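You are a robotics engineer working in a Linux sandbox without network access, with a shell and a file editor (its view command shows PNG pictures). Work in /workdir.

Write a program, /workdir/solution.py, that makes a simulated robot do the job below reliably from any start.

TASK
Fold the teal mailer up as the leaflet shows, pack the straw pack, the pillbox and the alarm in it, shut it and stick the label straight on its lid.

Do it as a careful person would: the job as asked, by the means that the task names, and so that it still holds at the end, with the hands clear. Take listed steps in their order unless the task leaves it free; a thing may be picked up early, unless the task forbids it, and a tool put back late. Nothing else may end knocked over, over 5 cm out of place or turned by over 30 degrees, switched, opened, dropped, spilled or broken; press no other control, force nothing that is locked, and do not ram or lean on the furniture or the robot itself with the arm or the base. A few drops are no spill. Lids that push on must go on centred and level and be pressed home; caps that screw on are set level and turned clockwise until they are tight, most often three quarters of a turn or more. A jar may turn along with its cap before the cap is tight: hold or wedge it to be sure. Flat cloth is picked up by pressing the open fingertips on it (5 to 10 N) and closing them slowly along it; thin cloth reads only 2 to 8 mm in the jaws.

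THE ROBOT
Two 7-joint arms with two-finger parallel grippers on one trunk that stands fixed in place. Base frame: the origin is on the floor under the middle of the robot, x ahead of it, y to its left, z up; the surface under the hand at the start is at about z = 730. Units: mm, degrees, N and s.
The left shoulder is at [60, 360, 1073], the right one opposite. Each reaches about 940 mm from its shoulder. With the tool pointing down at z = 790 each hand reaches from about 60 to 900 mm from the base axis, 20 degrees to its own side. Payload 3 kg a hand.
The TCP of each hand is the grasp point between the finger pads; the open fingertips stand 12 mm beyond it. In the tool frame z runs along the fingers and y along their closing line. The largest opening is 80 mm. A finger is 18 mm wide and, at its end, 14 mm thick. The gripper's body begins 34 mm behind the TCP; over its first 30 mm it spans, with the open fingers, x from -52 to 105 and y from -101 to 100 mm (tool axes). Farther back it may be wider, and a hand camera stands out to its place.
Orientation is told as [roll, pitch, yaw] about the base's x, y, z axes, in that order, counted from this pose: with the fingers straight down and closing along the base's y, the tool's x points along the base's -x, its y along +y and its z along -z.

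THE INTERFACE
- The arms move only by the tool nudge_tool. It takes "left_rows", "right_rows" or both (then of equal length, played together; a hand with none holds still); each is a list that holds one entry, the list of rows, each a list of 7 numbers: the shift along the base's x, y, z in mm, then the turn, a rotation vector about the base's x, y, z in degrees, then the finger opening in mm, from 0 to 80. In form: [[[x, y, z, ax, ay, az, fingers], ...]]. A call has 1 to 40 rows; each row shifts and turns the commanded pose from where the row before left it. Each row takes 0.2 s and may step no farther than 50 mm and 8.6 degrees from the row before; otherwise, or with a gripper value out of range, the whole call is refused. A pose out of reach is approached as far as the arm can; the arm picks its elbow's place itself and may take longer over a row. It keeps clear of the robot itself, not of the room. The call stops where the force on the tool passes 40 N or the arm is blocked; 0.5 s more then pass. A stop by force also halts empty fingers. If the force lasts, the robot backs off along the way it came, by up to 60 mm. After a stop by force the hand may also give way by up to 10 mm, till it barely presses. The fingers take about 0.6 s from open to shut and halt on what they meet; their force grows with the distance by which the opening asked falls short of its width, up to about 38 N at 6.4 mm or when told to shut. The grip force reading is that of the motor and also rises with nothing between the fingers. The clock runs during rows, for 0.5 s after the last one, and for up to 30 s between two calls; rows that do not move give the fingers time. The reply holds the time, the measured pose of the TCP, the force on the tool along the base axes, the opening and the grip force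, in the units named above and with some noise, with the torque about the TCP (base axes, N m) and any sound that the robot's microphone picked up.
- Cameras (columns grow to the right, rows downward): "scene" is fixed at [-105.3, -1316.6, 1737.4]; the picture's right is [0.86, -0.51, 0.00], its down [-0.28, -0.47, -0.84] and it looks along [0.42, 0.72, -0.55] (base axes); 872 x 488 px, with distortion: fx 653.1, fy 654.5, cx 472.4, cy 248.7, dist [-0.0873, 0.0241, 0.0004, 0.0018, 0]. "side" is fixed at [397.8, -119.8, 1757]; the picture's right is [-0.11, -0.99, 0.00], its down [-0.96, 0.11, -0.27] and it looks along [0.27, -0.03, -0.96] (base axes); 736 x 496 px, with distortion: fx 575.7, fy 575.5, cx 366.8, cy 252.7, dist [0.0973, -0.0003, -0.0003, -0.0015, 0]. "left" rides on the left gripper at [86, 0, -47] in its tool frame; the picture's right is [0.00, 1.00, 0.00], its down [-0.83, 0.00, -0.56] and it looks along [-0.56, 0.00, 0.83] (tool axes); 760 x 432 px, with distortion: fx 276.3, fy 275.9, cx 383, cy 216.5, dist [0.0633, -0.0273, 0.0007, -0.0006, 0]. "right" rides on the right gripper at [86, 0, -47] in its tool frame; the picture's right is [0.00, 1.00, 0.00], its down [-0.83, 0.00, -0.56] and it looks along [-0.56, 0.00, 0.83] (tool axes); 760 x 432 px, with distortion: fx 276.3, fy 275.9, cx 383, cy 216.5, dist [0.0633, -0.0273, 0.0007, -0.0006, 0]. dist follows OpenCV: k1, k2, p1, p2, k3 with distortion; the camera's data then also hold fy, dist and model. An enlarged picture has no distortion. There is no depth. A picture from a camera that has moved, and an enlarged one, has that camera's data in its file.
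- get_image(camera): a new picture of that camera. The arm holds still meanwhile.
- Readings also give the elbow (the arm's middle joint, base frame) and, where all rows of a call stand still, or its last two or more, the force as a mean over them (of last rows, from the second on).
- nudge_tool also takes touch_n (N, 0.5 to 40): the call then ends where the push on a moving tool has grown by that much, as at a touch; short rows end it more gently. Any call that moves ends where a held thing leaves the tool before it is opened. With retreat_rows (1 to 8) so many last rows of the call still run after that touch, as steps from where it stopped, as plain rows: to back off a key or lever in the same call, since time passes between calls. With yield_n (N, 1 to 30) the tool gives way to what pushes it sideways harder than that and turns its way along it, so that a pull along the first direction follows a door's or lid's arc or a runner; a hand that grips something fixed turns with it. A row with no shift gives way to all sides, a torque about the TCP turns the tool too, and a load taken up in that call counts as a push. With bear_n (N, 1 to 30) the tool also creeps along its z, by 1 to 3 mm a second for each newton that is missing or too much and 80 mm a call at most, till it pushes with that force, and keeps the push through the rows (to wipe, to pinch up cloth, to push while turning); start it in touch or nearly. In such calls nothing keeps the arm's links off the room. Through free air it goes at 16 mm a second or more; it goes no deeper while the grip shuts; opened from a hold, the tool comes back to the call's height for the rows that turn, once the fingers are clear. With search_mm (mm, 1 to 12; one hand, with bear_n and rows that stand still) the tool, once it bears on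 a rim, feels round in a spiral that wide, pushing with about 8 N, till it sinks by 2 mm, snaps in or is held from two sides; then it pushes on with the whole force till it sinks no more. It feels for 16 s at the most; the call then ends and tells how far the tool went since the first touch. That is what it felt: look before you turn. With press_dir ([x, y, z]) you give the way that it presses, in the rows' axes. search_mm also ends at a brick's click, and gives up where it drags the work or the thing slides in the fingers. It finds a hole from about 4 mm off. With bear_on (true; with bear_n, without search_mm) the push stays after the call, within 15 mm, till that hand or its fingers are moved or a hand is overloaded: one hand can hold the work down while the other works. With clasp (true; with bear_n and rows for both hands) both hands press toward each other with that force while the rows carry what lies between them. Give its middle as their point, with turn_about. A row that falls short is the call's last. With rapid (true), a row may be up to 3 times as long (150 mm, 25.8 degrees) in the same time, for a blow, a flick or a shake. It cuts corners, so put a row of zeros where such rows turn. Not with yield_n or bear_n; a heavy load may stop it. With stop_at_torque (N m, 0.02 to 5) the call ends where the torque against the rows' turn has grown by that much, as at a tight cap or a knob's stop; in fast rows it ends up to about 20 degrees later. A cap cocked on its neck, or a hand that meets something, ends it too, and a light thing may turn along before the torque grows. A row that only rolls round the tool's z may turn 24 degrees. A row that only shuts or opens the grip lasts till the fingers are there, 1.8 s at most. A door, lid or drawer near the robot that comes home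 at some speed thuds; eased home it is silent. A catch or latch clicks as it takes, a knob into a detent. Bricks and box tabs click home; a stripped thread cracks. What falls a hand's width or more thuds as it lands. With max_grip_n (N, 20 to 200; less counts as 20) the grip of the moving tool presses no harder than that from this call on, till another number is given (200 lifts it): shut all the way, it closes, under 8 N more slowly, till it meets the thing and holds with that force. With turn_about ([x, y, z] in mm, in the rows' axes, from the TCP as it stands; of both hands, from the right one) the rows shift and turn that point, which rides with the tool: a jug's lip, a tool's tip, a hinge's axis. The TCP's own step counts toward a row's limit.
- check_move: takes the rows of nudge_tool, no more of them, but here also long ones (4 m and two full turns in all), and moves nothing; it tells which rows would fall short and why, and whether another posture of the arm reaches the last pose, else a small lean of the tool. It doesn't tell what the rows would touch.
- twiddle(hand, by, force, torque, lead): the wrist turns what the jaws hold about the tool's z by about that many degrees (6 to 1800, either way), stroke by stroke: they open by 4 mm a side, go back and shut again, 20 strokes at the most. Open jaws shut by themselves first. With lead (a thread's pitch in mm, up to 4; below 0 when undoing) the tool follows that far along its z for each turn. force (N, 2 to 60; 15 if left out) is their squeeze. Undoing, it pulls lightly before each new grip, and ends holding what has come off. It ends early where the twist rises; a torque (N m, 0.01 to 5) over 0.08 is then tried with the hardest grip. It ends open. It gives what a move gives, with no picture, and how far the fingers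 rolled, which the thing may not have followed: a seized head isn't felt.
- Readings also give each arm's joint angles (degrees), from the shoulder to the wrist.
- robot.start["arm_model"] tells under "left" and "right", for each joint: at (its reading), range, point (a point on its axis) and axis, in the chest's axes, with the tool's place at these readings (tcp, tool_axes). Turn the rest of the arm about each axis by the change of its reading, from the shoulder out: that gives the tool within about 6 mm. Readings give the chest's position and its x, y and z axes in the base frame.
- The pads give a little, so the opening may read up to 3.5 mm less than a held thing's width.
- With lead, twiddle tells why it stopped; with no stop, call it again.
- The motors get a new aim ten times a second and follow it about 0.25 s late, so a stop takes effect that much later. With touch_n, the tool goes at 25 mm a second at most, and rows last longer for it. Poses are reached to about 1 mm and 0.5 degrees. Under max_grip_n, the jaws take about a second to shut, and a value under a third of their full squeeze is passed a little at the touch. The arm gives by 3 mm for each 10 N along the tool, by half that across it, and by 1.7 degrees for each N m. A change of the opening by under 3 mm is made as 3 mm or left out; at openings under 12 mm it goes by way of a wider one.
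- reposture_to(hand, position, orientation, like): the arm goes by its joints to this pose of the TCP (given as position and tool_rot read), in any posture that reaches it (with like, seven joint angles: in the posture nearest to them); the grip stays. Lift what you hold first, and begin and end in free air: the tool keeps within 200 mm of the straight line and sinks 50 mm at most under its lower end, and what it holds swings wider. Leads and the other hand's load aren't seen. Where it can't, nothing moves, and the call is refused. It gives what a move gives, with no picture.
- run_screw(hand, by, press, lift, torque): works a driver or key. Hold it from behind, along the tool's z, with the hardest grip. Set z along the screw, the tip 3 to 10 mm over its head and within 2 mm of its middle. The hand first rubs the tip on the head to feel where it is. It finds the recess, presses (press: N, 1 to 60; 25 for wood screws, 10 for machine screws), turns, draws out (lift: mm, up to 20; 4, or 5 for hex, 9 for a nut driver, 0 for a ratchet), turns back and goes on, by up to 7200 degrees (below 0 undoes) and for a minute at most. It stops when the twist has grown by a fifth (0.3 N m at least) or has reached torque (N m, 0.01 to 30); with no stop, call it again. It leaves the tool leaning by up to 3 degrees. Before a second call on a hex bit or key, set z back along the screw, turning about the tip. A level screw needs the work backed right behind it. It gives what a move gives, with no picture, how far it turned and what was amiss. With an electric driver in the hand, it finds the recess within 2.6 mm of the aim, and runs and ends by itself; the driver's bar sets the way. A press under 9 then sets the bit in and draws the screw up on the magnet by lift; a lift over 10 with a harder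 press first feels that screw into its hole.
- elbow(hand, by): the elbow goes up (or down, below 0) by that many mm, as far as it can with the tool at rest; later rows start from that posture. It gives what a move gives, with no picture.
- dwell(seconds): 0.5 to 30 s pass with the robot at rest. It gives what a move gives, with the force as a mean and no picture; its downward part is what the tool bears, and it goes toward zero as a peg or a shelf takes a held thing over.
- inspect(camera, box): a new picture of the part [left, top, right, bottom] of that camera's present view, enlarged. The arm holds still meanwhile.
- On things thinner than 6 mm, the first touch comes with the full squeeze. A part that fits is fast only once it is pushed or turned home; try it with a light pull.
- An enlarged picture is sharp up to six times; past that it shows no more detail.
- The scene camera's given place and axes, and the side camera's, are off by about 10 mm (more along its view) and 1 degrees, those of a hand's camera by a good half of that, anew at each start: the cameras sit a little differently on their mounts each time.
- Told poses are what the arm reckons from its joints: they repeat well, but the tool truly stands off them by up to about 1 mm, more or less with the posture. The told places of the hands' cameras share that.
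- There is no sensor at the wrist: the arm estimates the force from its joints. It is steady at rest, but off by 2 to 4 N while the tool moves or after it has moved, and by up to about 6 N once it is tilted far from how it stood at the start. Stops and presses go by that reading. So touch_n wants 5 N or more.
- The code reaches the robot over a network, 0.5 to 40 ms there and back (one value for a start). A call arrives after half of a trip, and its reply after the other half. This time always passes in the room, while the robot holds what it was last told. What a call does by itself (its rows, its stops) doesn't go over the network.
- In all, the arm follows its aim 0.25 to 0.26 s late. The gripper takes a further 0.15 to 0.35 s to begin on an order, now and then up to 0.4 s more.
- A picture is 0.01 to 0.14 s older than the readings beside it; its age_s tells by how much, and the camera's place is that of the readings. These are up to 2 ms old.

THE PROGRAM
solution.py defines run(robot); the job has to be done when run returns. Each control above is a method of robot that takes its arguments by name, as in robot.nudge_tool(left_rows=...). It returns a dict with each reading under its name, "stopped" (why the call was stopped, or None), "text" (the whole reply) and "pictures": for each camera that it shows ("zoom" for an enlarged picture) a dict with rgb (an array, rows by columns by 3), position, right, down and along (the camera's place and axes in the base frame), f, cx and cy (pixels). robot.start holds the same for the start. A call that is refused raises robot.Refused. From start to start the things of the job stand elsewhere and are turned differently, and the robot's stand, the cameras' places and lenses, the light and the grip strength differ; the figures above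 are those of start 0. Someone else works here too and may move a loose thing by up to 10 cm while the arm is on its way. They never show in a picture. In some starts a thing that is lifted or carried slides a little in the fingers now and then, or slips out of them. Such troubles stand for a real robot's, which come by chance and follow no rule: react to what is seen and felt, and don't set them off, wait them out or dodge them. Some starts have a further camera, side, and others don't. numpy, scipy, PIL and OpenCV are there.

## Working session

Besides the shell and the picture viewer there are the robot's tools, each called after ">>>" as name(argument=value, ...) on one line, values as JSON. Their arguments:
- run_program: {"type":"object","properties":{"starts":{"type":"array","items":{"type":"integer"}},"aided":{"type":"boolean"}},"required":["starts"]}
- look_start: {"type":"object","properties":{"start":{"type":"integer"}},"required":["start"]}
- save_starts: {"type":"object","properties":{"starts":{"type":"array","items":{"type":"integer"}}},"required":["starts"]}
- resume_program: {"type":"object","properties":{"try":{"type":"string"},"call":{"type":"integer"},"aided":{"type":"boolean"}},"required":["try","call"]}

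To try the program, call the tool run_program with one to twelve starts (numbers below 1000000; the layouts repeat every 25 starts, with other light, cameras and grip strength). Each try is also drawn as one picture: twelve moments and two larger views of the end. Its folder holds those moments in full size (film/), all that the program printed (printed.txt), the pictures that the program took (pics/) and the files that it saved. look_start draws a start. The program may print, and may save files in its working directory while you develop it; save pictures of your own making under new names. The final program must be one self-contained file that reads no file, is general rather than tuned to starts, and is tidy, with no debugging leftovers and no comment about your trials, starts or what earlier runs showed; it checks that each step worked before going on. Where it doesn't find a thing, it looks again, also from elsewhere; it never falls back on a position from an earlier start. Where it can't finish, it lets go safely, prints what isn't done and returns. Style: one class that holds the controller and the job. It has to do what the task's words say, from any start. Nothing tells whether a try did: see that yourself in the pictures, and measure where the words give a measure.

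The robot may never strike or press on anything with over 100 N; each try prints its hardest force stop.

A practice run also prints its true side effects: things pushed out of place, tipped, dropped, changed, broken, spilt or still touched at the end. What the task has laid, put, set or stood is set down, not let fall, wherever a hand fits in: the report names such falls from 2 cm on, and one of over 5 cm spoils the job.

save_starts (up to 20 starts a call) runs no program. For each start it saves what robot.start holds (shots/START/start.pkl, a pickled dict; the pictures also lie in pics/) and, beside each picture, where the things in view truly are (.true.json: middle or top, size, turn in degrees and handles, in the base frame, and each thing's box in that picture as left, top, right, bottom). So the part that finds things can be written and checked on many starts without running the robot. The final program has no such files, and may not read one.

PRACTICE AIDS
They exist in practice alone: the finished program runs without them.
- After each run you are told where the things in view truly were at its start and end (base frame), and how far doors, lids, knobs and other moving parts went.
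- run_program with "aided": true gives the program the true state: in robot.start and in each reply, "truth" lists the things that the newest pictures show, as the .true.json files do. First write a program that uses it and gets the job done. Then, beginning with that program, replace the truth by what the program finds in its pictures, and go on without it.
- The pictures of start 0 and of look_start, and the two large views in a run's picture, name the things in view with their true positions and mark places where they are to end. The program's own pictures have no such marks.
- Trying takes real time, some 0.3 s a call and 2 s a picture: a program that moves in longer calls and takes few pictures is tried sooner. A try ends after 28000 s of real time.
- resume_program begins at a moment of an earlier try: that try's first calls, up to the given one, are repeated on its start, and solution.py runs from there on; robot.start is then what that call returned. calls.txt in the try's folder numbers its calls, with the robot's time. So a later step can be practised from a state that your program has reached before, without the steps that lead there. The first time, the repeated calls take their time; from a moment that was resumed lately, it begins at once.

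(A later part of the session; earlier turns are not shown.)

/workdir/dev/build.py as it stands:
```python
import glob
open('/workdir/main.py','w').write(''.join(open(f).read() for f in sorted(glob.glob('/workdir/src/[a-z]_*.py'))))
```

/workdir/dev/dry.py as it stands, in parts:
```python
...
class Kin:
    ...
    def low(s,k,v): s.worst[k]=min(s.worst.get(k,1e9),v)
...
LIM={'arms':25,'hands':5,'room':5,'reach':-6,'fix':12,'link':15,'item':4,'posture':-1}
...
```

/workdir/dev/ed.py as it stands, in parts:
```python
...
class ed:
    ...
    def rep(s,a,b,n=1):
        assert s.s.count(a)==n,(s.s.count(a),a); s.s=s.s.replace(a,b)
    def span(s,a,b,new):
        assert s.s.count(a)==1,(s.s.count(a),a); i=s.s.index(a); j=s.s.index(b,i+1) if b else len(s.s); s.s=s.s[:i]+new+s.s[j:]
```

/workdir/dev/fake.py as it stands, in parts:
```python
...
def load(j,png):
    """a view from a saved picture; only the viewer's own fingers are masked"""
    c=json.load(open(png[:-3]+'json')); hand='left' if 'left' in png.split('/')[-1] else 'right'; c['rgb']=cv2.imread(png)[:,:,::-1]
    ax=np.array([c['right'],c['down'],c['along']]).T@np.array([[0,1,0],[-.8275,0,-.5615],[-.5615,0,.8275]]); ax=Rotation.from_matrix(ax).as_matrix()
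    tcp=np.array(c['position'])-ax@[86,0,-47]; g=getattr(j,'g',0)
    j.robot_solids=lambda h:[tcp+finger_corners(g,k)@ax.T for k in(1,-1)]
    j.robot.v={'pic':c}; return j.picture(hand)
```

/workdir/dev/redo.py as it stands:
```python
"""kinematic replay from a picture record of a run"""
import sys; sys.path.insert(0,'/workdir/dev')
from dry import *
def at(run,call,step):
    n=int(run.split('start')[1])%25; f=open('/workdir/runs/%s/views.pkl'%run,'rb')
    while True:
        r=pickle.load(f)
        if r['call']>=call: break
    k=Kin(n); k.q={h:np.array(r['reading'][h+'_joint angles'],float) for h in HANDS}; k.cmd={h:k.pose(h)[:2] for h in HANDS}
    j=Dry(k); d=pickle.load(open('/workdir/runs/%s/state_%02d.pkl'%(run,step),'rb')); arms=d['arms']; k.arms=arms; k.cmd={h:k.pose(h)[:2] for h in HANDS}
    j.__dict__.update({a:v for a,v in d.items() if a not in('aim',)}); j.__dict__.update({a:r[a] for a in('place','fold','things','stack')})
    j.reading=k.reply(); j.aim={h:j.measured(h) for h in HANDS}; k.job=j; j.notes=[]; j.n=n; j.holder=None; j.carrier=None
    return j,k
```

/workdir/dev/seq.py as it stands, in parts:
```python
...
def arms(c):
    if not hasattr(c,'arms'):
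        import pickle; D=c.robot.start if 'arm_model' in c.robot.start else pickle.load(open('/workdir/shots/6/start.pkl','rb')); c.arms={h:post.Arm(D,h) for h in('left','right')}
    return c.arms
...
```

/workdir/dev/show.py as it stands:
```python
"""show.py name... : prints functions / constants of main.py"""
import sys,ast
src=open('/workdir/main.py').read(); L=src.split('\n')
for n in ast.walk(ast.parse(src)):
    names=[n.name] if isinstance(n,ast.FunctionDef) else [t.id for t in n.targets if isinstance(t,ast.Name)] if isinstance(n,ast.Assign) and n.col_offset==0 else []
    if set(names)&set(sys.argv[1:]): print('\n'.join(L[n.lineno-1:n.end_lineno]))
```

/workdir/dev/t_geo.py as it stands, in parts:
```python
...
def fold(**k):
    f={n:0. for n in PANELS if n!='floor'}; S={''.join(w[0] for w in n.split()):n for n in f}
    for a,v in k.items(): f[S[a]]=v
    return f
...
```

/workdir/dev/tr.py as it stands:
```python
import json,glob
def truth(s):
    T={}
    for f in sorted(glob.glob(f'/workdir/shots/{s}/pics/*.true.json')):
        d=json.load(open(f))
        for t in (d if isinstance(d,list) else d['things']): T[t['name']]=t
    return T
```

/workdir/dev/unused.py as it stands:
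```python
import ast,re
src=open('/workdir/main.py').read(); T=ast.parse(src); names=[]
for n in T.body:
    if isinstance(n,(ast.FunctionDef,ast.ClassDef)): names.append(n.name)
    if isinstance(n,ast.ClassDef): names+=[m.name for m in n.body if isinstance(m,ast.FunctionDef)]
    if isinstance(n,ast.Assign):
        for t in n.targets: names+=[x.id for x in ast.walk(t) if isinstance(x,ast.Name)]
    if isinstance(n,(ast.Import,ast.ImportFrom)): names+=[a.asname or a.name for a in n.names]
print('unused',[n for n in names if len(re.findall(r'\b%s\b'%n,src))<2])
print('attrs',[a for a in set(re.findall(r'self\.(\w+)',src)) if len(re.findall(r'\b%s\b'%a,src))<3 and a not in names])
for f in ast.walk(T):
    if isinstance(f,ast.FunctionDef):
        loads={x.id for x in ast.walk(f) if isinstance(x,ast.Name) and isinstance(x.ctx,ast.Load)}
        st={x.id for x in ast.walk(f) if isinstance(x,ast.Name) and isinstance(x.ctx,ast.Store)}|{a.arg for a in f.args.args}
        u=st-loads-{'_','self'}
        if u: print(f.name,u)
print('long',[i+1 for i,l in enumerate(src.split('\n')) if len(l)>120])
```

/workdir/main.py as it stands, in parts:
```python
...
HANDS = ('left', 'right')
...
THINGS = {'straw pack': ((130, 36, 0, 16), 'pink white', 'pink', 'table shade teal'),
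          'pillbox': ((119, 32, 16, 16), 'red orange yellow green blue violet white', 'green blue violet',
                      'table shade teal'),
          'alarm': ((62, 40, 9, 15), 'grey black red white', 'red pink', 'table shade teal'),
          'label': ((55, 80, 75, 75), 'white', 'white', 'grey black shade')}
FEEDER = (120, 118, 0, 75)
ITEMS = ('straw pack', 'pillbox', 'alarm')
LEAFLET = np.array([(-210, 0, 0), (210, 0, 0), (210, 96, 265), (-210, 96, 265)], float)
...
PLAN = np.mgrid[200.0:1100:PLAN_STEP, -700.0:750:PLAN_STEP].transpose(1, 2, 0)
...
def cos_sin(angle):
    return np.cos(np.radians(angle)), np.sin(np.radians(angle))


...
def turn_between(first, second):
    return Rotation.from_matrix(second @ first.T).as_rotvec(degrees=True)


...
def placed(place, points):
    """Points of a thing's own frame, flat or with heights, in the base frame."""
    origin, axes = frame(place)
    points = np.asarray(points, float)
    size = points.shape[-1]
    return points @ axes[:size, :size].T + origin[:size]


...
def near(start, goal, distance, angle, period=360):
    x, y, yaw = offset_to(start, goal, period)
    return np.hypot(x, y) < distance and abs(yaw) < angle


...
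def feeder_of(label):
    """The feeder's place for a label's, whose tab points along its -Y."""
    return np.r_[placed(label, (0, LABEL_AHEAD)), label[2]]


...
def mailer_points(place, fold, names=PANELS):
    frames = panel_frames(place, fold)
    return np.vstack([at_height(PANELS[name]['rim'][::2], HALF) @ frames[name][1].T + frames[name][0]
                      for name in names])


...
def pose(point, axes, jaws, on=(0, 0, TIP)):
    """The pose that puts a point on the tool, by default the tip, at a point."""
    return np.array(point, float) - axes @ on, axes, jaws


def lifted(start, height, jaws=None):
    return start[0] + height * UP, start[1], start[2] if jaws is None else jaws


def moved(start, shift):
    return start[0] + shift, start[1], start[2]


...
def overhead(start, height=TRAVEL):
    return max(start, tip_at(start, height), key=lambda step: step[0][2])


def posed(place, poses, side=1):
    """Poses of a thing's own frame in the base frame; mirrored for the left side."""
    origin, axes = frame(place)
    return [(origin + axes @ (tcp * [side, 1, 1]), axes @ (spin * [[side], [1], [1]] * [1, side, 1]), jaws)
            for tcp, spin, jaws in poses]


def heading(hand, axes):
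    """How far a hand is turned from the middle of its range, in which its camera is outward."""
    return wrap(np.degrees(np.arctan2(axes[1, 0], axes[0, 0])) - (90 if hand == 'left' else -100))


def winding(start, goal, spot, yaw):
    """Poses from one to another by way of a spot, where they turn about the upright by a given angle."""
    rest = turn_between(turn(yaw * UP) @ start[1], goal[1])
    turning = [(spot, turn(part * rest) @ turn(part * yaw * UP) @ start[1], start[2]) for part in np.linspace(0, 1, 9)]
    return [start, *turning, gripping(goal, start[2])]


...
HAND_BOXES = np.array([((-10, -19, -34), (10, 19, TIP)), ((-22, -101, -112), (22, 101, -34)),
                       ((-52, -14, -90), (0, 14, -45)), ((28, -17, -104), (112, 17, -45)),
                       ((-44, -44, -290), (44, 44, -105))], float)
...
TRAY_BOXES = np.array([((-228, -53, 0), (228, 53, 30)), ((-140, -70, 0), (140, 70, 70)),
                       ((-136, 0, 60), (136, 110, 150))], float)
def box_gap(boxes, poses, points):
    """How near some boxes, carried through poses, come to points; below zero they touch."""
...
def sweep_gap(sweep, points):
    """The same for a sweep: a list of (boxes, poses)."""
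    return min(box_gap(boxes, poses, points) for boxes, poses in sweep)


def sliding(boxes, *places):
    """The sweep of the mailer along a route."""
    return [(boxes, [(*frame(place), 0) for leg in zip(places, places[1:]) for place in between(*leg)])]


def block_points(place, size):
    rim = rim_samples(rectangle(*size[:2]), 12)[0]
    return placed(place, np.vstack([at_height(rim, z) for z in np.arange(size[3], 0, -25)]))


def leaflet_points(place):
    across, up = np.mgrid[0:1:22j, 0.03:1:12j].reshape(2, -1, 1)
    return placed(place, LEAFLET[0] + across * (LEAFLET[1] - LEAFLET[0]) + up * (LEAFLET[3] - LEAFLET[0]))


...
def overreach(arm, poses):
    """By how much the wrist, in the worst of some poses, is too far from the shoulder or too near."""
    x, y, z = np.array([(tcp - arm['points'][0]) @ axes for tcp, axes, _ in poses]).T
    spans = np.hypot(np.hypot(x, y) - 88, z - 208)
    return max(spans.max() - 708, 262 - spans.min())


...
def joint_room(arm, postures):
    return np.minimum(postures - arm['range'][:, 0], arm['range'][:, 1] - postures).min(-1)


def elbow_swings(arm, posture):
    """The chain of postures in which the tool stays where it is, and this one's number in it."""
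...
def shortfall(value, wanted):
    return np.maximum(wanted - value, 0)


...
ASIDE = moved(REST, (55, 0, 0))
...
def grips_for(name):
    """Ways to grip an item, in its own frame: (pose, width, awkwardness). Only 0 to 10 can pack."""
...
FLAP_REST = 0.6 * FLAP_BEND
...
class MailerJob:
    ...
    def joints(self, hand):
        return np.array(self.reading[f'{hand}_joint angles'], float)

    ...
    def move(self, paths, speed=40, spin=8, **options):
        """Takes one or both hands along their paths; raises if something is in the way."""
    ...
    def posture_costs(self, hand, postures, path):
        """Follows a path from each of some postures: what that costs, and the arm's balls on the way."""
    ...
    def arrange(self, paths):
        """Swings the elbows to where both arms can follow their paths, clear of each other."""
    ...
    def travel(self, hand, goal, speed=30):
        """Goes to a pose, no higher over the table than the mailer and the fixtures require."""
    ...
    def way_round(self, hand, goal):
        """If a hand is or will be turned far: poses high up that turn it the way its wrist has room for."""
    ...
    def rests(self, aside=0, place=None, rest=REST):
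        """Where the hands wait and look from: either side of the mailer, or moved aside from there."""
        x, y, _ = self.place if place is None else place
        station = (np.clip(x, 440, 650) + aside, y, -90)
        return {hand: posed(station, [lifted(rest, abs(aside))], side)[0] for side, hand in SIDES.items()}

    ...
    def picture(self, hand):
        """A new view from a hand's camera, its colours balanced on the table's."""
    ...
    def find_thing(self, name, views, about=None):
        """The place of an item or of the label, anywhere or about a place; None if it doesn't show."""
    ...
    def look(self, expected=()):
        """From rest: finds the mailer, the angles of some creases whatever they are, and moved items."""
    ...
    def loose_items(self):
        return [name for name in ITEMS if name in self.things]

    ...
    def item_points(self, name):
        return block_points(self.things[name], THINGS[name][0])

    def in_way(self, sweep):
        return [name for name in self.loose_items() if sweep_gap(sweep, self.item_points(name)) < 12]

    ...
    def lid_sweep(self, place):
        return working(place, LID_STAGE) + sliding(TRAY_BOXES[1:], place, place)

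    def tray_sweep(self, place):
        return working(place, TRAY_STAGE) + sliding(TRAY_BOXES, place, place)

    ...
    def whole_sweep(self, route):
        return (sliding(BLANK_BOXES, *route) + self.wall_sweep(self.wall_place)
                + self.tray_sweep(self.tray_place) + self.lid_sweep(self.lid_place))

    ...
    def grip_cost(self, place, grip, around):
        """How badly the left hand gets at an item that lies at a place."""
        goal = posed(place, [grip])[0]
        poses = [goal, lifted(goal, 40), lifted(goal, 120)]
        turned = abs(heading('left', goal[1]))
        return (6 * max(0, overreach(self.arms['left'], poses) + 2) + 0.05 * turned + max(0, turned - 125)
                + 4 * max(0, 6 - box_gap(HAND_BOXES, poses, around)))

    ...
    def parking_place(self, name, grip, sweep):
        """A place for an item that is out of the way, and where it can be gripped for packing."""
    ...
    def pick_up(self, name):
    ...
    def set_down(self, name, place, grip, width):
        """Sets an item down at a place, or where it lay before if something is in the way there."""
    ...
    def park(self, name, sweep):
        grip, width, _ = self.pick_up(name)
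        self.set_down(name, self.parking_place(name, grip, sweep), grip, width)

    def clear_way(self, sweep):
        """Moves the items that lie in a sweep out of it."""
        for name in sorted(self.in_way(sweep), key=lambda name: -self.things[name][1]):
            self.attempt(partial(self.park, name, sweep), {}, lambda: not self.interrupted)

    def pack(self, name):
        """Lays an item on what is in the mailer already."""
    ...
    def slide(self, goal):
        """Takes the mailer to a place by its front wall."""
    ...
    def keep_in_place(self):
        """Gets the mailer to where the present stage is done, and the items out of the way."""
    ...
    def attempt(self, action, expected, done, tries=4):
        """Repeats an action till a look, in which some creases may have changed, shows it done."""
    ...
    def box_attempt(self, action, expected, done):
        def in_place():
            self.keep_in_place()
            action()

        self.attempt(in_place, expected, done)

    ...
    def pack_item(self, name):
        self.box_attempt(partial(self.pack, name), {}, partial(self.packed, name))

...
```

```bash
cd /workdir/dev; export OMP_NUM_THREADS=1 OPENBLAS_NUM_THREADS=1; cat > e_tmp.py <<'E'
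from ed import ed
with ed('f_see') as f:
    f.rep("""                self.fixtures = np.vstack([leaflet_points(self.leaflet),
                                           block_points(feeder_of(self.things['label']), FEEDER)])
""","""                self.fixtures = fixture_points(self.leaflet, self.things['label'])
""")
    f.rep("""        on_table &= np.linalg.norm(PLAN, axis=-1) < 1080
""","""        on_table &= (np.linalg.norm(PLAN, axis=-1) < 1080) & (PLAN[..., 1] < (self.left_edge or np.inf) + 60)
""")
with ed('b_arm') as f:
    f.span("def leaflet_points(place):","def lowest_corner",'''def fixture_points(leaflet, label):
    """Points on the leaflet, on the feeder and round the label that juts out of it."""
    across, up = np.mgrid[0:1:22j, 0.03:1:12j].reshape(2, -1, 1)
    sheet = LEAFLET[0] + across * (LEAFLET[1] - LEAFLET[0]) + up * (LEAFLET[3] - LEAFLET[0])
    return np.vstack([placed(leaflet, sheet), block_points(feeder_of(label), FEEDER),
                      block_points(label, np.add(THINGS['label'][0], (16, 16, 0, 0)))])


''')
with ed('e_move') as f:
    f.rep("""        costs = (8 * shortfall(joint_room(arm, passed).min(0), 12) + 4 * shortfall(clear, 30)
""","""        unsure = shortfall(np.abs(passed[..., 1]), 20) * cos_sin(passed[..., 2])[1] ** 4     # the elbow may tip over
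        costs = (8 * shortfall(joint_room(arm, passed).min(0), 12) + 4 * shortfall(clear, 30) + 3 * unsure.max(0)
""")
    f.span("    def way_round(self","    def rests(self",'''    def way_round(self, hand, goal, postures):
        """If a hand is or will be turned far: poses high up that turn it the way its wrist has room for."""
        ends = overhead(self.aim[hand]), overhead(goal)
        first, last = (heading(hand, axes) for _, axes, _ in ends)
        if max(abs(first), abs(last)) < 110:
            return []
        spot = np.r_[560, self.rests(rest=ASIDE)[hand][0][1:]]
        return min((winding(*ends, spot, last - first - full) for full in (0, 360 * np.sign(last - first))),
                   key=lambda way: self.posture_costs(hand, postures, way + [goal])[0].min())

    def prepare(self, hand, goal):
        """Gets an arm ready to travel to a pose: places its elbow, and turns its wrist if that goes far."""
        if self.carrier:
            way = self.way_round(hand, goal, self.joints(hand)[None])
        else:
            self.move({hand: [overhead(self.aim[hand])]})
            way = self.way_round(hand, goal, elbow_swings(self.arms[hand], self.joints(hand))[0])
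            path = way + [overhead(goal), goal]
            self.arrange({other: path if other == hand else [self.aim[other]] * len(path) for other in HANDS})
        self.move({hand: way}, 25)

''')
    f.rep("self.way_round(hand, rest)}","self.way_round(hand, rest, self.joints(hand)[None])}")
with ed('g_plan') as f:
    f.rep("""    def in_way(self, sweep):
        return [name for name in self.loose_items() if sweep_gap(sweep, self.item_points(name)) < 12]
""","""    def in_way(self, sweep, margin=20):
        return [name for name in self.loose_items() if sweep_gap(sweep, self.item_points(name)) < margin]
""")
    f.span("    def grip_cost(self","    def parking_place",'''    def grip_cost(self, place, grip, around):
        """How badly the left hand gets at an item that lies at a place."""
        poses = descent(place, grip)
        turned = abs(heading('left', poses[0][1]))
        return (6 * max(0, overreach(self.arms['left'], poses) + 2) + 0.05 * turned + max(0, turned - 125)
                + 4 * max(0, 6 - box_gap(HAND_BOXES, poses, around)))

    def surroundings(self, name, mailer):
        return np.vstack([self.fixtures, mailer_points(mailer, self.fold)]
                         + [self.item_points(other) for other in self.loose_items() if other != name])

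    def best_grip(self, name, mailer):
        """How to grip an item while the mailer is at a place."""
        around, place = self.surroundings(name, mailer), self.things[name]

        def cost(way):
            swing = turn_between(self.aim['left'][1], posed(place, [way[0]])[0][1])
            return way[2] + self.grip_cost(place, way[0], around) + 0.03 * np.linalg.norm(swing)

        return min(grips_for(name), key=cost)

    def grip_room(self, name, mailer):
        """How near the hand comes to the mailer in that grip."""
        poses = descent(self.things[name], self.best_grip(name, mailer)[0])
        return box_gap(HAND_BOXES, poses, mailer_points(mailer, self.fold))

    def footprint(self):
        """Boxes round the mailer once its back wall stands."""
        return TRAY_BOXES[1:] if self.rolled() else TRAY_BOXES

    def rolled(self):
        return all(self.fold[f'{side} outer wall'] >= 90 for side in HANDS)

    def place_aside(self, name):
        """A place for the mailer that leaves the hand room to grip an item."""
        obstacles = [self.fixtures, *map(self.item_points, self.loose_items())]

        def cost(place):
            sweep = sliding(self.footprint(), self.place, place)
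            return (3 * shortfall(self.grip_room(name, place), 25) + 0.05 * np.linalg.norm(place - self.place)
                    + 5 * sum(shortfall(sweep_gap(sweep, points), 15) for points in obstacles))

        places = [self.place + (x, y, 0) for x in (-80, -40, 0, 40, 80) for y in range(-160, 161, 40)]
        return min((place for place in places if max(420, self.edge + 60) < place[0] < 640), key=cost)

''')
    f.rep("size, around = THINGS[name][0], self.surroundings(name)","size, around = THINGS[name][0], self.surroundings(name, self.place)")
with ed('c_paths') as f:
    f.rep('''def front_wall_path():''','''def descent(place, grip):
    """Poses by which the hand comes down to a grip on an item."""
    return [lifted(posed(place, [grip])[0], height) for height in (120, 40, 0)]


def front_wall_path():''')
with ed('h_job') as f:
    f.span("        for lowest in (40, 80, 120):","                seen = self.find_thing(name, [self.picture('left')]",'''        for lowest in (40, 80, 120):            # glare and shade change with the height
            for number, height in enumerate([120] + [lowest] * 4):
                if self.grip_room(name, self.place) < 0:
                    raise RuntimeError(f'the mailer leaves no room to grip the {name}')
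                grip = self.best_grip(name, self.place)
                goal = posed(self.things[name], grip[:1])[0]
                if number == 0 or np.linalg.norm(turn_between(self.aim['left'][1], goal[1])) > 40:
                    self.prepare('left', goal)
                self.travel('left', lifted(goal, height))
''')
    f.span("    def park(self","    def pack(self",'''    def park(self, name, sweep):
        """Moves an item out of a sweep; first the mailer away from it, if the hand needs that room."""
        if self.grip_room(name, self.place) < 5 and self.fold['back wall'] > 45:
            self.slide(self.place_aside(name))
            self.look()
        grip, width, _ = self.pick_up(name)
        self.set_down(name, self.parking_place(name, grip, sweep), grip, width)

    def move_aside(self, names, sweep):
        for name in sorted(names, key=lambda name: -self.things[name][1]):
            self.attempt(partial(self.park, name, sweep), {}, lambda: not self.interrupted)

''')
    f.rep("            self.clear_way(self.whole_sweep(route))\n","            sweep = self.whole_sweep(route)\n            self.move_aside(self.in_way(sweep, 12), sweep)\n")
    f.span("    def keep_in_place(self","        if not near(self.place, goal, 22, 7)",'''    def keep_in_place(self, wanted):
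        """Gets the mailer to where the present stage is done, other items out of the way, and any
        wanted ones to where they can be gripped."""
        goal = self.lid_place if self.rolled() else self.tray_place
        sweep = self.lid_sweep(self.lid_place) + sliding(self.footprint(), self.place, goal)
        if not self.rolled():
            sweep += self.tray_sweep(goal)
        hemmed_in = [name for name in wanted if self.grip_room(name, goal) < 0 or self.grip_room(name, self.place) < 0]
        self.move_aside({*self.in_way(sweep, 5), *hemmed_in}, sweep)
''')
    f.rep("""    def box_attempt(self, action, expected, done):
        def in_place():
            self.keep_in_place()""","""    def box_attempt(self, action, expected, done, wanted=()):
        def in_place():
            self.keep_in_place(wanted)""")
    f.rep("""        self.clear_way(sweep)
        for name in ITEMS:
            if self.best_grip(name)[2] > 10:
                self.attempt(partial(self.park, name, sweep), {}, lambda: not self.interrupted)
""","""        self.move_aside(self.in_way(sweep), sweep)
        self.move_aside([name for name in ITEMS if self.best_grip(name, self.place)[2] > 10], sweep)
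""")
    f.rep("partial(self.pack, name), {}, partial(self.packed, name))","partial(self.pack, name), {}, partial(self.packed, name), [name])")
E
python e_tmp.py; python build.py; python unused.py; sed -i 's/s.fixtures=np.vstack(\[leaflet_points(s.leaflet),block_points(feeder_of(s.things\[.label.\]),FEEDER)\])/s.fixtures=fixture_points(s.leaflet,s.things["label"])/' dry.py; grep -n "fixtures=" dry.py; cat ed.py; python show.py mailer_points cos_sin between; grep -n "^THINGS" -A8 ../main.py
```

```text
unused ['__init__']
attrs []
long []
56:        s.edge,s.left_edge,s.leaflet=ENV[s.n]; s.fixtures=fixture_points(s.leaflet,s.things["label"])
"""edit helper: with ed('e_move') as f: f.rep(a,b); f.span(start,end,new)"""
class ed:
    def __init__(s,n): s.p=f'/workdir/src/{n}.py' if '/' not in n else n; s.s=open(s.p).read()
    def __enter__(s): return s
    def __exit__(s,t,*a):
        if t is None: open(s.p,'w').write(s.s)
    def rep(s,a,b,n=1):
        assert s.s.count(a)==n,(s.s.count(a),a); s.s=s.s.replace(a,b)
    def span(s,a,b,new):
        assert s.s.count(a)==1,(s.s.count(a),a); i=s.s.index(a); j=s.s.index(b,i+1) if b else len(s.s); s.s=s.s[:i]+new+s.s[j:]
def cos_sin(angle):
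    return np.cos(np.radians(angle)), np.sin(np.radians(angle))
def between(start, goal):
    """Places a few mm and degrees apart that lead from one place to another."""
    offset = offset_to(start, goal)
    count = int(max(np.hypot(*offset[:2]) / 12, abs(offset[2]) / 3)) + 2
    return list(start + np.linspace(0, 1, count)[:, None] * offset)
def mailer_points(place, fold, names=PANELS):
    frames = panel_frames(place, fold)
    return np.vstack([at_height(PANELS[name]['rim'][::2], HALF) @ frames[name][1].T + frames[name][0]
                      for name in names])
39:THINGS = {'straw pack': ((130, 36, 0, 16), 'pink white', 'pink', 'table shade teal'),
40-          'pillbox': ((119, 32, 16, 16), 'red orange yellow green blue violet white', 'green blue violet',
41-                      'table shade teal'),
42-          'alarm': ((62, 40, 9, 15), 'grey black red white', 'red pink', 'table shade teal'),
43-          'label': ((55, 80, 75, 75), 'white', 'white', 'grey black shade')}
44-FEEDER = (120, 118, 0, 75)
45-ITEMS = ('straw pack', 'pillbox', 'alarm')
46-LEAFLET = np.array([(-210, 0, 0), (210, 0, 0), (210, 96, 265), (-210, 96, 265)], float)
47-LABEL_AHEAD = 43                # from the feeder's middle to the label's
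```

```bash
cd /workdir/dev; export OMP_NUM_THREADS=1 OPENBLAS_NUM_THREADS=1; cat > e_tmp.py <<'E'
from ed import ed
with ed('g_plan') as f:
    f.rep("""        return all(self.fold[f'{side} outer wall'] >= 90 for side in HANDS)
""","""        return all(self.fold[name] > 45 and name not in self.bent for name in ('left outer wall', 'right outer wall'))
""")
E
python e_tmp.py; python build.py; python unused.py; time (python dry.py $(for i in 0 1 2 3 4 5 6 7 8 9 10 11 12; do echo $i:4; done) > /tmp/d1.txt 2>&1 & python dry.py $(for i in 13 14 15 16 17 18 19 20 21 22 23 24; do echo $i:4; done) > /tmp/d2.txt 2>&1; wait); cat /tmp/d1.txt /tmp/d2.txt | cut -c1-220
```

```text
unused ['__init__']
attrs []
long []
0 edge 428 wall [ 508 -160  -80] tray [543   0 -90] lid [503  60 -90] t 244 real 43
   1 make room:  | park straw [658 336   0]; park pillb [748 136   0]
   2 raise the front wall:  | push [ 538. -160.  -50.]; push [ 508. -160.  -80.]
1 edge 382 wall [452   0 -90] tray [540   0 -90] lid [480   0 -90] t 197 real 39
   1 make room:  | park alarm [612 361 270]
   2 raise the front wall:  | push [452.   0. -90.]
2 edge 428 wall [ 508 -120  -80] tray [543  20 -90] lid [503  60 -90] t 240 real 47
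   1 make room:  | park straw [688 361  90]; grip alarm 48; park alarm [598 386 270]
   2 raise the front wall:  | push [ 508. -120.  -80.]
3 edge 334 wall [404   0 -90] tray [540 140 -90] lid [500  40 -90] t 200 real 43
   1 make room:  | park pillb [654 534   0]
   2 raise the front wall:  | push [404.   0. -90.]
4 edge 334 wall [404 -60 -90] tray [480   0 -90] lid [480   0 -90] t 230 real 46
   1 make room:  | park alarm [714 234  90]
   2 raise the front wall: room r 4, reach r -31 | push [410. -82. -88.]; push [404. -60. -90.]
5 edge 384 wall [454   0 -90] tray [540  80 -90] lid [480   0 -90] t 204 real 42
   1 make room:  | grip straw 20; park straw [614 538  90]
   2 raise the front wall:  | push [454.   0. -90.]
6 edge 284 wall [364   0 -80] tray [460   0 -90] lid [480   0 -90] t 202 real 31
   1 make room:  | grip alarm 45; park alarm [424 435 180]
   2 raise the front wall: reach l -16, reach r -26 | push [364.   0. -80.]
7 edge 334 wall [404 -40 -90] tray [540   0 -90] lid [460   0 -90] t 220 real 37
   1 make room:  | park alarm [444 350 270]; park straw [594 400 270]
   2 raise the front wall: room r 4, reach r -30 | push [404. -40. -90.]
8 edge 432 wall [512 -20 -80] tray [527   0 -90] lid [507  60 -90] t 199 real 38
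   1 make room:  | park pillb [692 460 270]
   2 raise the front wall:  | push [512. -20. -80.]
9 edge 334 wall [404 -20 -90] tray [560 160 -90] lid [480   0 -90] t 257 real 51
   1 make room:  | park pillb [714 435 270]; park alarm [414 510   0]; park straw [744 260  90]
   2 raise the front wall:  | push [404. -20. -90.]
10 edge 432 wall [512   0 -80] tray [547 -40 -90] lid [507  60 -90] t 257 real 48
   1 make room:  | park straw [692 411  90]; grip pillb 24; park pillb [602 436  90]
   2 raise the front wall:  | push [555.  36.  -9.]; push [512.   0. -80.]
11 edge 432 wall [512 -20 -80] tray [547   0 -90] lid [507  60 -90] t 197 real 36
   1 make room:  | park pillb [602 385  90]
   2 raise the front wall:  | push [512. -20. -80.]
12 edge 384 wall [454 -40 -90] tray [540  60 -90] lid [480   0 -90] t 291 real 58
   1 make room:  | park alarm [614 409  90]; park straw [704 359  90]
   2 raise the front wall:  | push [534. -80.  47.]; push [501. -63. -10.]; push [454. -40. -90.]
13 edge 334 wall [404   0 -90] tray [540  20 -90] lid [480   0 -90] t 200 real 36
   1 make room:  | park pillb [444 400 270]
   2 raise the front wall:  | push [404.   0. -90.]
14 edge 430 wall [ 510 -140  -80] tray [ 545 -100  -90] lid [505  60 -90] t 199 real 38
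   1 make room:  | park alarm [540 361 270]
   2 raise the front wall:  | push [ 510. -140.  -80.]
15 edge 384 wall [454 -40 -90] tray [540 -40 -90] lid [480   0 -90] t 202 real 41
   1 make room:  | park straw [434 355 270]
   2 raise the front wall:  | push [454. -40. -90.]
16 edge 284 wall [364  20 -80] tray [540 160 -90] lid [500  60 -90] t 248 real 63
   1 make room:  | park straw [694 484 270]; park pillb [424 534  90]; park alarm [694 259  90]
   2 raise the front wall: reach l -31 | push [364.  20. -80.]
17 edge 284 wall [364 -20 -90] tray [520   0 -90] lid [480   0 -90] t 235 real 51
   1 make room:  | park straw [634 380   0]; park alarm [424 355  90]
   2 raise the front wall: reach l -18 | push [364. -20. -90.]
18 edge 384 wall [ 444 -100  -90] tray [540   0 -90] lid [480   0 -90] t 199 real 38
   1 make room:  | park alarm [434 355  90]
   2 raise the front wall:  | push [ 444. -100.  -90.]
19 edge 334 wall [404   0 -90] tray [540  60 -90] lid [480   0 -90] t 226 real 37
   1 make room:  | park alarm [444 405  90]; park straw [684 355  90]
   2 raise the front wall:  | push [404.   0. -90.]
20 edge 334 wall [414   0 -80] tray [540 160 -90] lid [500  40 -90] t 255 real 52
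   1 make room:  | park pillb [684 434  90]; park alarm [444 509  90]
   2 raise the front wall:  | push [462.  -7. -39.]; push [414.   0. -80.]
21 edge 334 wall [404 -40 -90] tray [540  40 -90] lid [480   0 -90] t 174 real 33
   2 raise the front wall: reach r -24 | push [404. -40. -90.]
22 edge 430 wall [ 510 -140  -80] tray [545  40 -90] lid [505  60 -90] t 275 real 52
   1 make room:  | park straw [690 334 270]; park alarm [780 209 270]
   2 raise the front wall:  | push [ 580. -160.  165.]; push [ 566. -156.  189.]; push [ 510. -140.  280.]
23 edge 284 wall [364 -20 -90] tray [540 160 -90] lid [480   0 -90] t 252 real 59
   1 make room:  | park straw [694 435 270]; park pillb [694 260  90]; park alarm [424 510   0]
   2 raise the front wall: reach l -18 | push [364. -20. -90.]
24 edge 384 wall [454 -60 -90] tray [540   0 -90] lid [480   0 -90] t 247 real 45
   1 make room:  | park straw [704 275 270]; park alarm [614 350   0]; park pillb [794 125  90]
   2 raise the front wall:  | push [454. -60. -90.]
real	9m18.514s
user	16m49.156s
sys	0m2.974s
```

```bash
cd /workdir/dev; export OMP_NUM_THREADS=1 OPENBLAS_NUM_THREADS=1; cat > mc_pick.py <<'E'
from redo import *
import glob,re
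rng=np.random.default_rng(int(sys.argv[1]))
class K(Kin):
    def check(s):
        super().check(); j=s.job
        if j.picking: s.low('box',box_gap(HAND_BOXES,[s.pose('left')],mailer_points(j.place,j.fold)))
class D(Dry):
    picking=False; mv=None
    def find_thing(s,n,v,about=None):
        if s.mv is not None: p=s.mv; s.mv=None; return p
        return s.things[n]
    def pick_up(s,n):
        s.picking=True
        try: return super().pick_up(n)
        finally: s.picking=False
    def slide(s,g): s.notes.append('slide %s'%g); super().slide(g)
    def packed(s,n): return not s.interrupted
LIM['box']=2
runs=[r.split('/')[-2] for r in glob.glob('/workdir/runs/09[2-9]_*/state_16.pkl')+glob.glob('/workdir/runs/087_*/state_16.pkl')]
for it in range(int(sys.argv[2])):
    run=rng.choice(runs); i=rng.integers(3); name=ITEMS[i]
    d=pickle.load(open('/workdir/runs/%s/state_%02d.pkl'%(run,13+i),'rb'))
    j,k=at(run,d['calls'],13+i); j.__class__=D; k.__class__=K; j.things=dict(d['things']); j.stack=d['stack']; j.fixtures=fixture_points(j.leaflet,j.things['label'])
    for _ in range(1000):
        a=rng.uniform(0,360); p=j.things[name]+np.r_[rng.uniform(60,100)*np.array(cos_sin(a)),rng.uniform(-25,25)]
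        if len(sys.argv)>3: p=np.r_[j.place[:2]+rng.uniform(-200,230,2),rng.uniform(0,360)]
        pts=block_points(p,THINGS[name][0]); others=np.vstack([j.fixtures]+[j.item_points(o) for o in j.loose_items() if o!=name])
        if cdist(pts,others).min()>8 and sweep_gap(sliding(np.array([((-97,-55,0),(97,55,70))]),j.place,j.place),pts)>8 and pts[:,0].min()>j.edge and pts[:,1].max()<j.left_edge: break
    j.mv=p; old=j.things[name]; t0=time.time(); k.worst={}
    try: j.pack_item(name); res='ok'
    except RuntimeError as e: res='FAILED %s'%e
    bad=['%s %.0f'%(a,v) for a,v in k.worst.items() if v<LIM[a.split()[0]] and a!='item l']
    print(run,name[:5],old,'->',p,'rel',placed((0,0,-j.lid_place[2]),p[:2]-j.lid_place[:2]),res,', '.join(bad),'|','; '.join(j.notes),'%.0fs'%(time.time()-t0),flush=True)
E
(python mc_pick.py 1 30 > /tmp/m1.txt 2>&1 & python mc_pick.py 2 14 near > /tmp/m2.txt 2>&1; wait); cat /tmp/m1.txt /tmp/m2.txt | cut -c1-330
```

```text
092_start315 pillb [704. 314.  96.] -> [767. 294. 118.] rel [-294.  287.] ok  |  2s
092_start303 straw [687. 452.  12.] -> [629. 433.  25.] rel [-433.  149.] ok  |  2s
087_start208 pillb [679. 228. 170.] -> [616. 247. 166.] rel [-187.  113.] ok  | grip pillb 4 2s
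087_start223 straw [694. 455.  90.] -> [681. 374.  79.] rel [-374.  201.] ok  |  2s
087_start19 straw [716. 384.  90.] -> [795. 369.  71.] rel [-369.  315.] ok  |  2s
092_start301 pillb [804. 315. 125.] -> [819. 232. 146.] rel [-232.  339.] ok  |  2s
092_start301 straw [718. 435.  82.] -> [659. 362.  87.] rel [-362.  179.] ok  |  2s
087_start206 straw [604. 488.  90.] -> [647. 420.  91.] rel [-420.  167.] ok  |  2s
087_start217 alarm [446. 344.  90.] -> [462. 278. 105.] rel [-278.  -18.] ok  |  2s
092_start307 straw [596. 407.  90.] -> [678. 453. 108.] rel [-453.  198.] ok  |  2s
087_start208 alarm [680. 306. 146.] -> [610. 318. 121.] rel [-258.  107.] ok  |  1s
Interrupted: the mailer leaves no room to grip the pillbox
Interrupted: the mailer leaves no room to grip the pillbox
Interrupted: the mailer leaves no room to grip the pillbox
Interrupted: the mailer leaves no room to grip the pillbox
087_start208 pillb [679. 228. 170.] -> [661. 136. 160.] rel [-76. 158.] FAILED no success in 4 tries  | ERR the mailer leaves no room to grip the pillbox; slide [ 499. -100.  -90.]; park pillb [658. 136.  90.]; slide [503.  60. -90.]; ERR the mailer leaves no room to grip the pillbox; slide [503. -60. -90.]; park pillb [658. 136
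092_start301 straw [718. 435.  82.] -> [659. 364. 105.] rel [-364.  179.] ok  |  4s
087_start223 straw [694. 455.  90.] -> [775. 410. 109.] rel [-410.  295.] ok  |  2s
092_start305 pillb [746. 484.  42.] -> [748. 575.  27.] rel [-575.  268.] ok  |  2s
087_start208 alarm [680. 306. 146.] -> [766. 341. 129.] rel [-281.  263.] ok  |  2s
092_start209 pillb [566. 484.  90.] -> [518. 521.  78.] rel [-521.   38.] ok  |  3s
092_start318 pillb [701. 152.  66.] -> [768. 204.  60.] rel [-204.  288.] ok  |  3s
092_start304 alarm [712. 240.  90.] -> [668. 176. 108.] rel [-176.  188.] ok  |  3s
092_start312 pillb [758. 208.  22.] -> [785. 140.  24.] rel [-140.  305.] ok  |  2s
087_start208 straw [844. 369.  17.] -> [913. 367.   5.] rel [-307.  410.] ok  | grip straw 24; park straw [598. 436.  90.] 5s
092_start312 straw [430. 436.  90.] -> [478. 361.  83.] rel [-361.   -2.] ok  |  3s
092_start303 pillb [656. 534.   0.] -> [568. 488.  14.] rel [-488.   88.] ok  |  3s
092_start209 alarm [416. 509.  90.] -> [421. 425. 111.] rel [-425.  -59.] ok  |  3s
087_start217 alarm [446. 344.  90.] -> [383. 344.  89.] rel [-344.  -97.] ok  | grip alarm 36; park alarm [386. 344.  90.]; grip alarm 32 7s
092_start318 straw [802. 204. 107.] -> [856. 263. 121.] rel [-263.  376.] ok  | grip straw 4 2s
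087_start217 straw [656. 369.   0.] -> [730. 352. -10.] rel [-352.  250.] ok  |  3s
087_start213 alarm [584. 450.  38.] -> [648. 513.  22.] rel [-513.  168.] ok  |  3s
087_start223 pillb [394. 505.   0.] -> [478. 492.  10.] rel [-492.   -2.] ok  |  3s
087_start213 pillb [446. 384.  90.] -> [419. 455. 112.] rel [-455.  -61.] ok  |  3s
087_start208 straw [844. 369.  17.] -> [716. 154. 141.] rel [-94. 213.] ok  | grip straw 4 2s
Interrupted: the mailer leaves no room to grip the straw pack
092_start304 straw [606. 267.  71.] -> [613. -66. 333.] rel [ 66. 133.] ok arms -71, hands -22 | ERR the mailer leaves no room to grip the straw pack; slide [439. 117. -92.]; park straw [622. 265.  90.]; slide [480   0 -90] 10s
Interrupted: the mailer leaves no room to grip the pillbox
092_start319 pillb [768. 230.  58.] -> [634.  13. 249.] rel [-13. 154.] ok  | ERR the mailer leaves no room to grip the pillbox; slide [ 477. -161.  -90.]; park pillb [656. 109.  90.]; slide [480   0 -90]; grip pillb 4 10s
Interrupted: the mailer leaves no room to grip the pillbox
087_start213 pillb [446. 384.  90.] -> [696.  54. 276.] rel [-54. 216.] ok  | ERR the mailer leaves no room to grip the pillbox; slide [ 478. -121.  -90.]; park pillb [686. 109.  90.]; slide [480   0 -90]; grip pillb 4 10s
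Interrupted: the mailer leaves no room to grip the pillbox
087_start206 pillb [692. 340.  53.] -> [ 537. -151.    7.] rel [151.  57.] ok arms -85, hands -21 | ERR the mailer leaves no room to grip the pillbox; slide [477.  81. -90.]; park pillb [604. 238.  90.]; slide [480   0 -90] 14s
087_start208 alarm [680. 306. 146.] -> [516. 275.  82.] rel [-215.   13.] ok  |  4s
092_start305 alarm [636. 406.   1.] -> [674. 137.   5.] rel [-137.  194.] ok  |  3s
Interrupted: the mailer leaves no room to grip the straw pack
092_start304 straw [606. 267.  71.] -> [369.  39. 277.] rel [ -39. -111.] ok  | ERR the mailer leaves no room to grip the straw pack; slide [559. -83. -92.]; park straw [412. 240.  90.]; slide [480   0 -90] 16s
087_start211 straw [722. 228. 163.] -> [690. 232. 286.] rel [-172.  187.] ok  |  4s
Interrupted: the mailer leaves no room to grip the straw pack
092_start303 straw [687. 452.  12.] -> [513. 141. 146.] rel [-141.   33.] ok  | ERR the mailer leaves no room to grip the straw pack; slide [438. -79. -89.]; park straw [506. 259. 270.]; slide [480   0 -90] 17s
Interrupted: the mailer leaves no room to grip the alarm
Interrupted: the mailer leaves no room to grip the alarm
Interrupted: the mailer leaves no room to grip the alarm
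Interrupted: the mailer leaves no room to grip the alarm
087_start208 alarm [680. 306. 146.] -> [678. 100. 257.] rel [-40. 175.] FAILED no success in 4 tries  | ERR the mailer leaves no room to grip the alarm; slide [498. -60. -90.]; park alarm [688. 111.  90.]; slide [503.  60. -90.]; ERR the mailer leaves no room to grip the alarm; slide [503. -60. -90.]; park alarm [688. 111.  90.]
087_start213 straw [754. 404. 113.] -> [ 630. -149.  348.] rel [149. 150.] ok arms -15, hands -22, link l 10 | grip straw 4 4s
092_start209 alarm [416. 509.  90.] -> [ 580. -163.  169.] rel [163. 100.] ok arms -16, hands -22, room l -6 | grip alarm 25; park alarm [686. 109.   0.] 10s
087_start208 pillb [679. 228. 170.] -> [617. 278.  96.] rel [-218.  114.] ok  | grip pillb 4 4s
```

```bash
cd /workdir/dev; export OMP_NUM_THREADS=1 OPENBLAS_NUM_THREADS=1; grep -n "mailer_points" ../src/*.py | cut -c1-170; cat > e_tmp.py <<'E'
from ed import ed
with ed('c_paths') as f:
    f.rep("""SHUT = {'lid': 90, 'tuck flap': 90}
""","""OPEN = {'lid': -58, 'tuck flap': FLAP_REST}
SHUT = {'lid': 90, 'tuck flap': 90}
""")
with ed('g_plan') as f:
    f.span("    def grip_cost(self","    def footprint(self",'''    def mailer(self, place=None):
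        """Points on the mailer as it is folded now, by default where it is."""
        return mailer_points(self.place if place is None else place, self.fold)

    def open_mailer(self):
        """The same as it will stand to be packed."""
        return mailer_points(self.lid_place, {**dict.fromkeys(self.fold, 90), **OPEN})

    def grip_cost(self, place, grip, around, margin=6):
        """How badly the left hand gets at an item that lies at a place."""
        poses = descent(place, grip)
        turned = abs(heading('left', poses[0][1]))
        return (6 * max(0, overreach(self.arms['left'], poses) + 2) + 0.05 * turned + max(0, turned - 125)
                + 4 * max(0, margin - box_gap(HAND_BOXES, poses, around)))

    def surroundings(self, name, mailer):
        return np.vstack([self.fixtures, mailer]
                         + [self.item_points(other) for other in self.loose_items() if other != name])

    def best_grip(self, name, mailer):
        around, place = self.surroundings(name, mailer), self.things[name]

        def cost(way):
            swing = turn_between(self.aim['left'][1], posed(place, [way[0]])[0][1])
            return way[2] + self.grip_cost(place, way[0], around) + 0.03 * np.linalg.norm(swing)

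        return min(grips_for(name), key=cost)

    def grip_room(self, name, mailer):
        """How near the hand comes to the mailer in the best grip on an item."""
        return box_gap(HAND_BOXES, descent(self.things[name], self.best_grip(name, mailer)[0]), mailer)

''')
    f.rep("shortfall(self.grip_room(name, place), 25) + 0.05 * np.linalg.norm(place - self.place)\n","shortfall(self.grip_room(name, self.mailer(place)), 25)\n                    + 0.05 * np.linalg.norm(place - self.place)\n")
    f.rep("""size, around = THINGS[name][0], self.surroundings(name, self.place)
""","""size, around, later = THINGS[name][0], self.surroundings(name, self.mailer()), self.open_mailer()
        plain_grips = [way for way, _, awkward in grips_for(name) if not awkward]
""")
    f.rep("""                    + self.grip_cost(place, grip, around) + 0.2 * max(0, place[0] - 700)
""","""                    + self.grip_cost(place, grip, around) + 0.2 * max(0, place[0] - 700)
                    + min(self.grip_cost(place, way, later, 30) for way in plain_grips)
""")
with ed('e_move') as f:
    f.rep("mailer_points(self.place, self.fold)[:, 2]","self.mailer()[:, 2]")
    f.rep("[self.fixtures, mailer_points(self.place, self.fold)]","[self.fixtures, self.mailer()]")
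    f.span("    def prepare(self","    def rests(self",'''    def prepare(self, goal):
        """Gets the left arm ready to travel to a pose: has the other one stand aside, places its elbow,
        and turns its wrist if that goes far."""
        if self.carrier:
            way = self.way_round('left', goal, self.joints('left')[None])
        else:
            aside = moved(self.aim['right'], (0, min(0, goal[0][1] - 320 - self.aim['right'][0][1]), 0))
            self.move({'left': [overhead(self.aim['left'])], 'right': [aside]})
            way = self.way_round('left', goal, elbow_swings(self.arms['left'], self.joints('left'))[0])
            path = way + [overhead(goal), goal]
            self.arrange({'left': path, 'right': [aside] * len(path)})
        self.move({'left': way}, 25)

''')
with ed('h_job') as f:
    f.rep("self.prepare('left', goal)","self.prepare(goal)",3)
    f.rep("if self.grip_room(name, self.place) < 0:\n","if self.grip_room(name, self.mailer()) < 0:\n")
    f.rep("grip = self.best_grip(name, self.place)","grip = self.best_grip(name, self.mailer())")
    f.rep("if self.grip_room(name, self.place) < 5","if self.grip_room(name, self.mailer()) < 5")
    f.rep("""        hemmed_in = [name for name in wanted if self.grip_room(name, goal) < 0 or self.grip_room(name, self.place) < 0]
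""","""        hemmed_in = [name for name in wanted if self.grip_room(name, self.mailer()) < 0]
""")
    f.rep("""        self.move_aside([name for name in ITEMS if self.best_grip(name, self.place)[2] > 10], sweep)
""","""        self.move_aside([name for name in ITEMS if self.best_grip(name, self.open_mailer())[2] > 10
                         or self.grip_room(name, self.open_mailer()) < 6], sweep)
""")
    f.rep("""        grip, width, awkward = self.pick_up(name)
        if awkward > 10:
            self.set_down(name, self.parking_place(name, grip, self.lid_sweep(self.place)), grip, width)
            grip, width, _ = self.pick_up(name)
""","""        for _ in range(3):
            grip, width, awkward = self.pick_up(name)
            if awkward <= 10:
                break
            self.set_down(name, self.parking_place(name, grip, self.lid_sweep(self.place)), grip, width)
        else:
            raise RuntimeError(f'the {name} cannot be gripped as it must be for packing')
""")
    f.rep("""self.box_attempt(action, {'lid': -58, 'tuck flap': FLAP_REST},
                         lambda: self.fold['lid'] < -40 and self.fold['tuck flap'] > 50)""","""self.box_attempt(action, OPEN, lambda: self.fold['lid'] < -40 and self.fold['tuck flap'] > 50)""")
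E
python e_tmp.py; python build.py; python unused.py; (python mc_pick.py 1 30 > /tmp/m1.txt 2>&1 & python mc_pick.py 2 14 near > /tmp/m2.txt 2>&1; wait); cat /tmp/m1.txt /tmp/m2.txt | grep -v "ok  |  [0-9]*s\|^Interr" | cut -c1-300
```

```text
../src/a_head.py:216:def mailer_points(place, fold, names=PANELS):
../src/e_move.py:142:        points = np.vstack([self.fixtures[::3], mailer_points(self.place, self.fold, ('lid', 'tuck flap'))])
../src/e_move.py:211:        return overhead(start, max(60, mailer_points(self.place, self.fold)[:, 2].max() - TABLE + 32))
../src/e_move.py:249:        around = np.vstack([self.fixtures, mailer_points(self.place, self.fold)])
../src/g_plan.py:118:        return np.vstack([self.fixtures, mailer_points(mailer, self.fold)]
../src/g_plan.py:134:        return box_gap(HAND_BOXES, poses, mailer_points(mailer, self.fold))
unused ['__init__']
attrs []
long []
087_start208 pillb [679. 228. 170.] -> [616. 247. 166.] rel [-187.  113.] ok  | grip pillb 4 2s
087_start208 pillb [679. 228. 170.] -> [661. 136. 160.] rel [-76. 158.] ok  | ERR the mailer leaves no room to grip the pillbox; slide [ 499. -100.  -90.]; park pillb [568. 311.  90.]; slide [503.  60. -90.] 12s
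087_start208 straw [844. 369.  17.] -> [913. 367.   5.] rel [-307.  410.] ok  | grip straw 24; park straw [598. 436.  90.] 7s
087_start217 alarm [446. 344.  90.] -> [383. 344.  89.] rel [-344.  -97.] ok  | grip alarm 36; park alarm [416. 344.  90.] 4s
092_start318 straw [802. 204. 107.] -> [856. 263. 121.] rel [-263.  376.] ok  | grip straw 4 2s
087_start208 straw [844. 369.  17.] -> [716. 154. 141.] rel [-94. 213.] ok  | grip straw 4 4s
092_start304 straw [606. 267.  71.] -> [613. -66. 333.] rel [ 66. 133.] ok  | ERR the mailer leaves no room to grip the straw pack; slide [439. 117. -92.]; park straw [622. 265.  90.]; slide [480   0 -90] 14s
092_start319 pillb [768. 230.  58.] -> [634.  13. 249.] rel [-13. 154.] ok  | ERR the mailer leaves no room to grip the pillbox; slide [ 477. -161.  -90.]; park pillb [686. 159.  90.]; slide [480   0 -90] 12s
087_start213 pillb [446. 384.  90.] -> [696.  54. 276.] rel [-54. 216.] ok  | ERR the mailer leaves no room to grip the pillbox; slide [ 478. -121.  -90.]; park pillb [686. 159.  90.]; slide [480   0 -90] 15s
087_start206 pillb [692. 340.  53.] -> [ 537. -151.    7.] rel [151.  57.] ok  | ERR the mailer leaves no room to grip the pillbox; slide [477.  81. -90.]; park pillb [604. 238.  90.]; slide [480   0 -90] 17s
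092_start304 straw [606. 267.  71.] -> [369.  39. 277.] rel [ -39. -111.] ok  | ERR the mailer leaves no room to grip the straw pack; slide [559. -83. -92.]; park straw [412. 240.  90.]; slide [480   0 -90] 10s
092_start303 straw [687. 452.  12.] -> [513. 141. 146.] rel [-141.   33.] ok  | ERR the mailer leaves no room to grip the straw pack; slide [438. -79. -89.]; park straw [506. 259. 270.]; slide [480   0 -90] 11s
087_start208 alarm [680. 306. 146.] -> [678. 100. 257.] rel [-40. 175.] ok  | ERR the mailer leaves no room to grip the alarm; slide [498. -60. -90.]; park alarm [688. 236.  90.]; slide [503.  60. -90.] 9s
087_start213 straw [754. 404. 113.] -> [ 630. -149.  348.] rel [149. 150.] ok  | grip straw 4 2s
092_start209 alarm [416. 509.  90.] -> [ 580. -163.  169.] rel [163. 100.] ok link l 9 | grip alarm 25; park alarm [686. 159.   0.] 8s
087_start208 pillb [679. 228. 170.] -> [617. 278.  96.] rel [-218.  114.] ok  | grip pillb 4 2s
```

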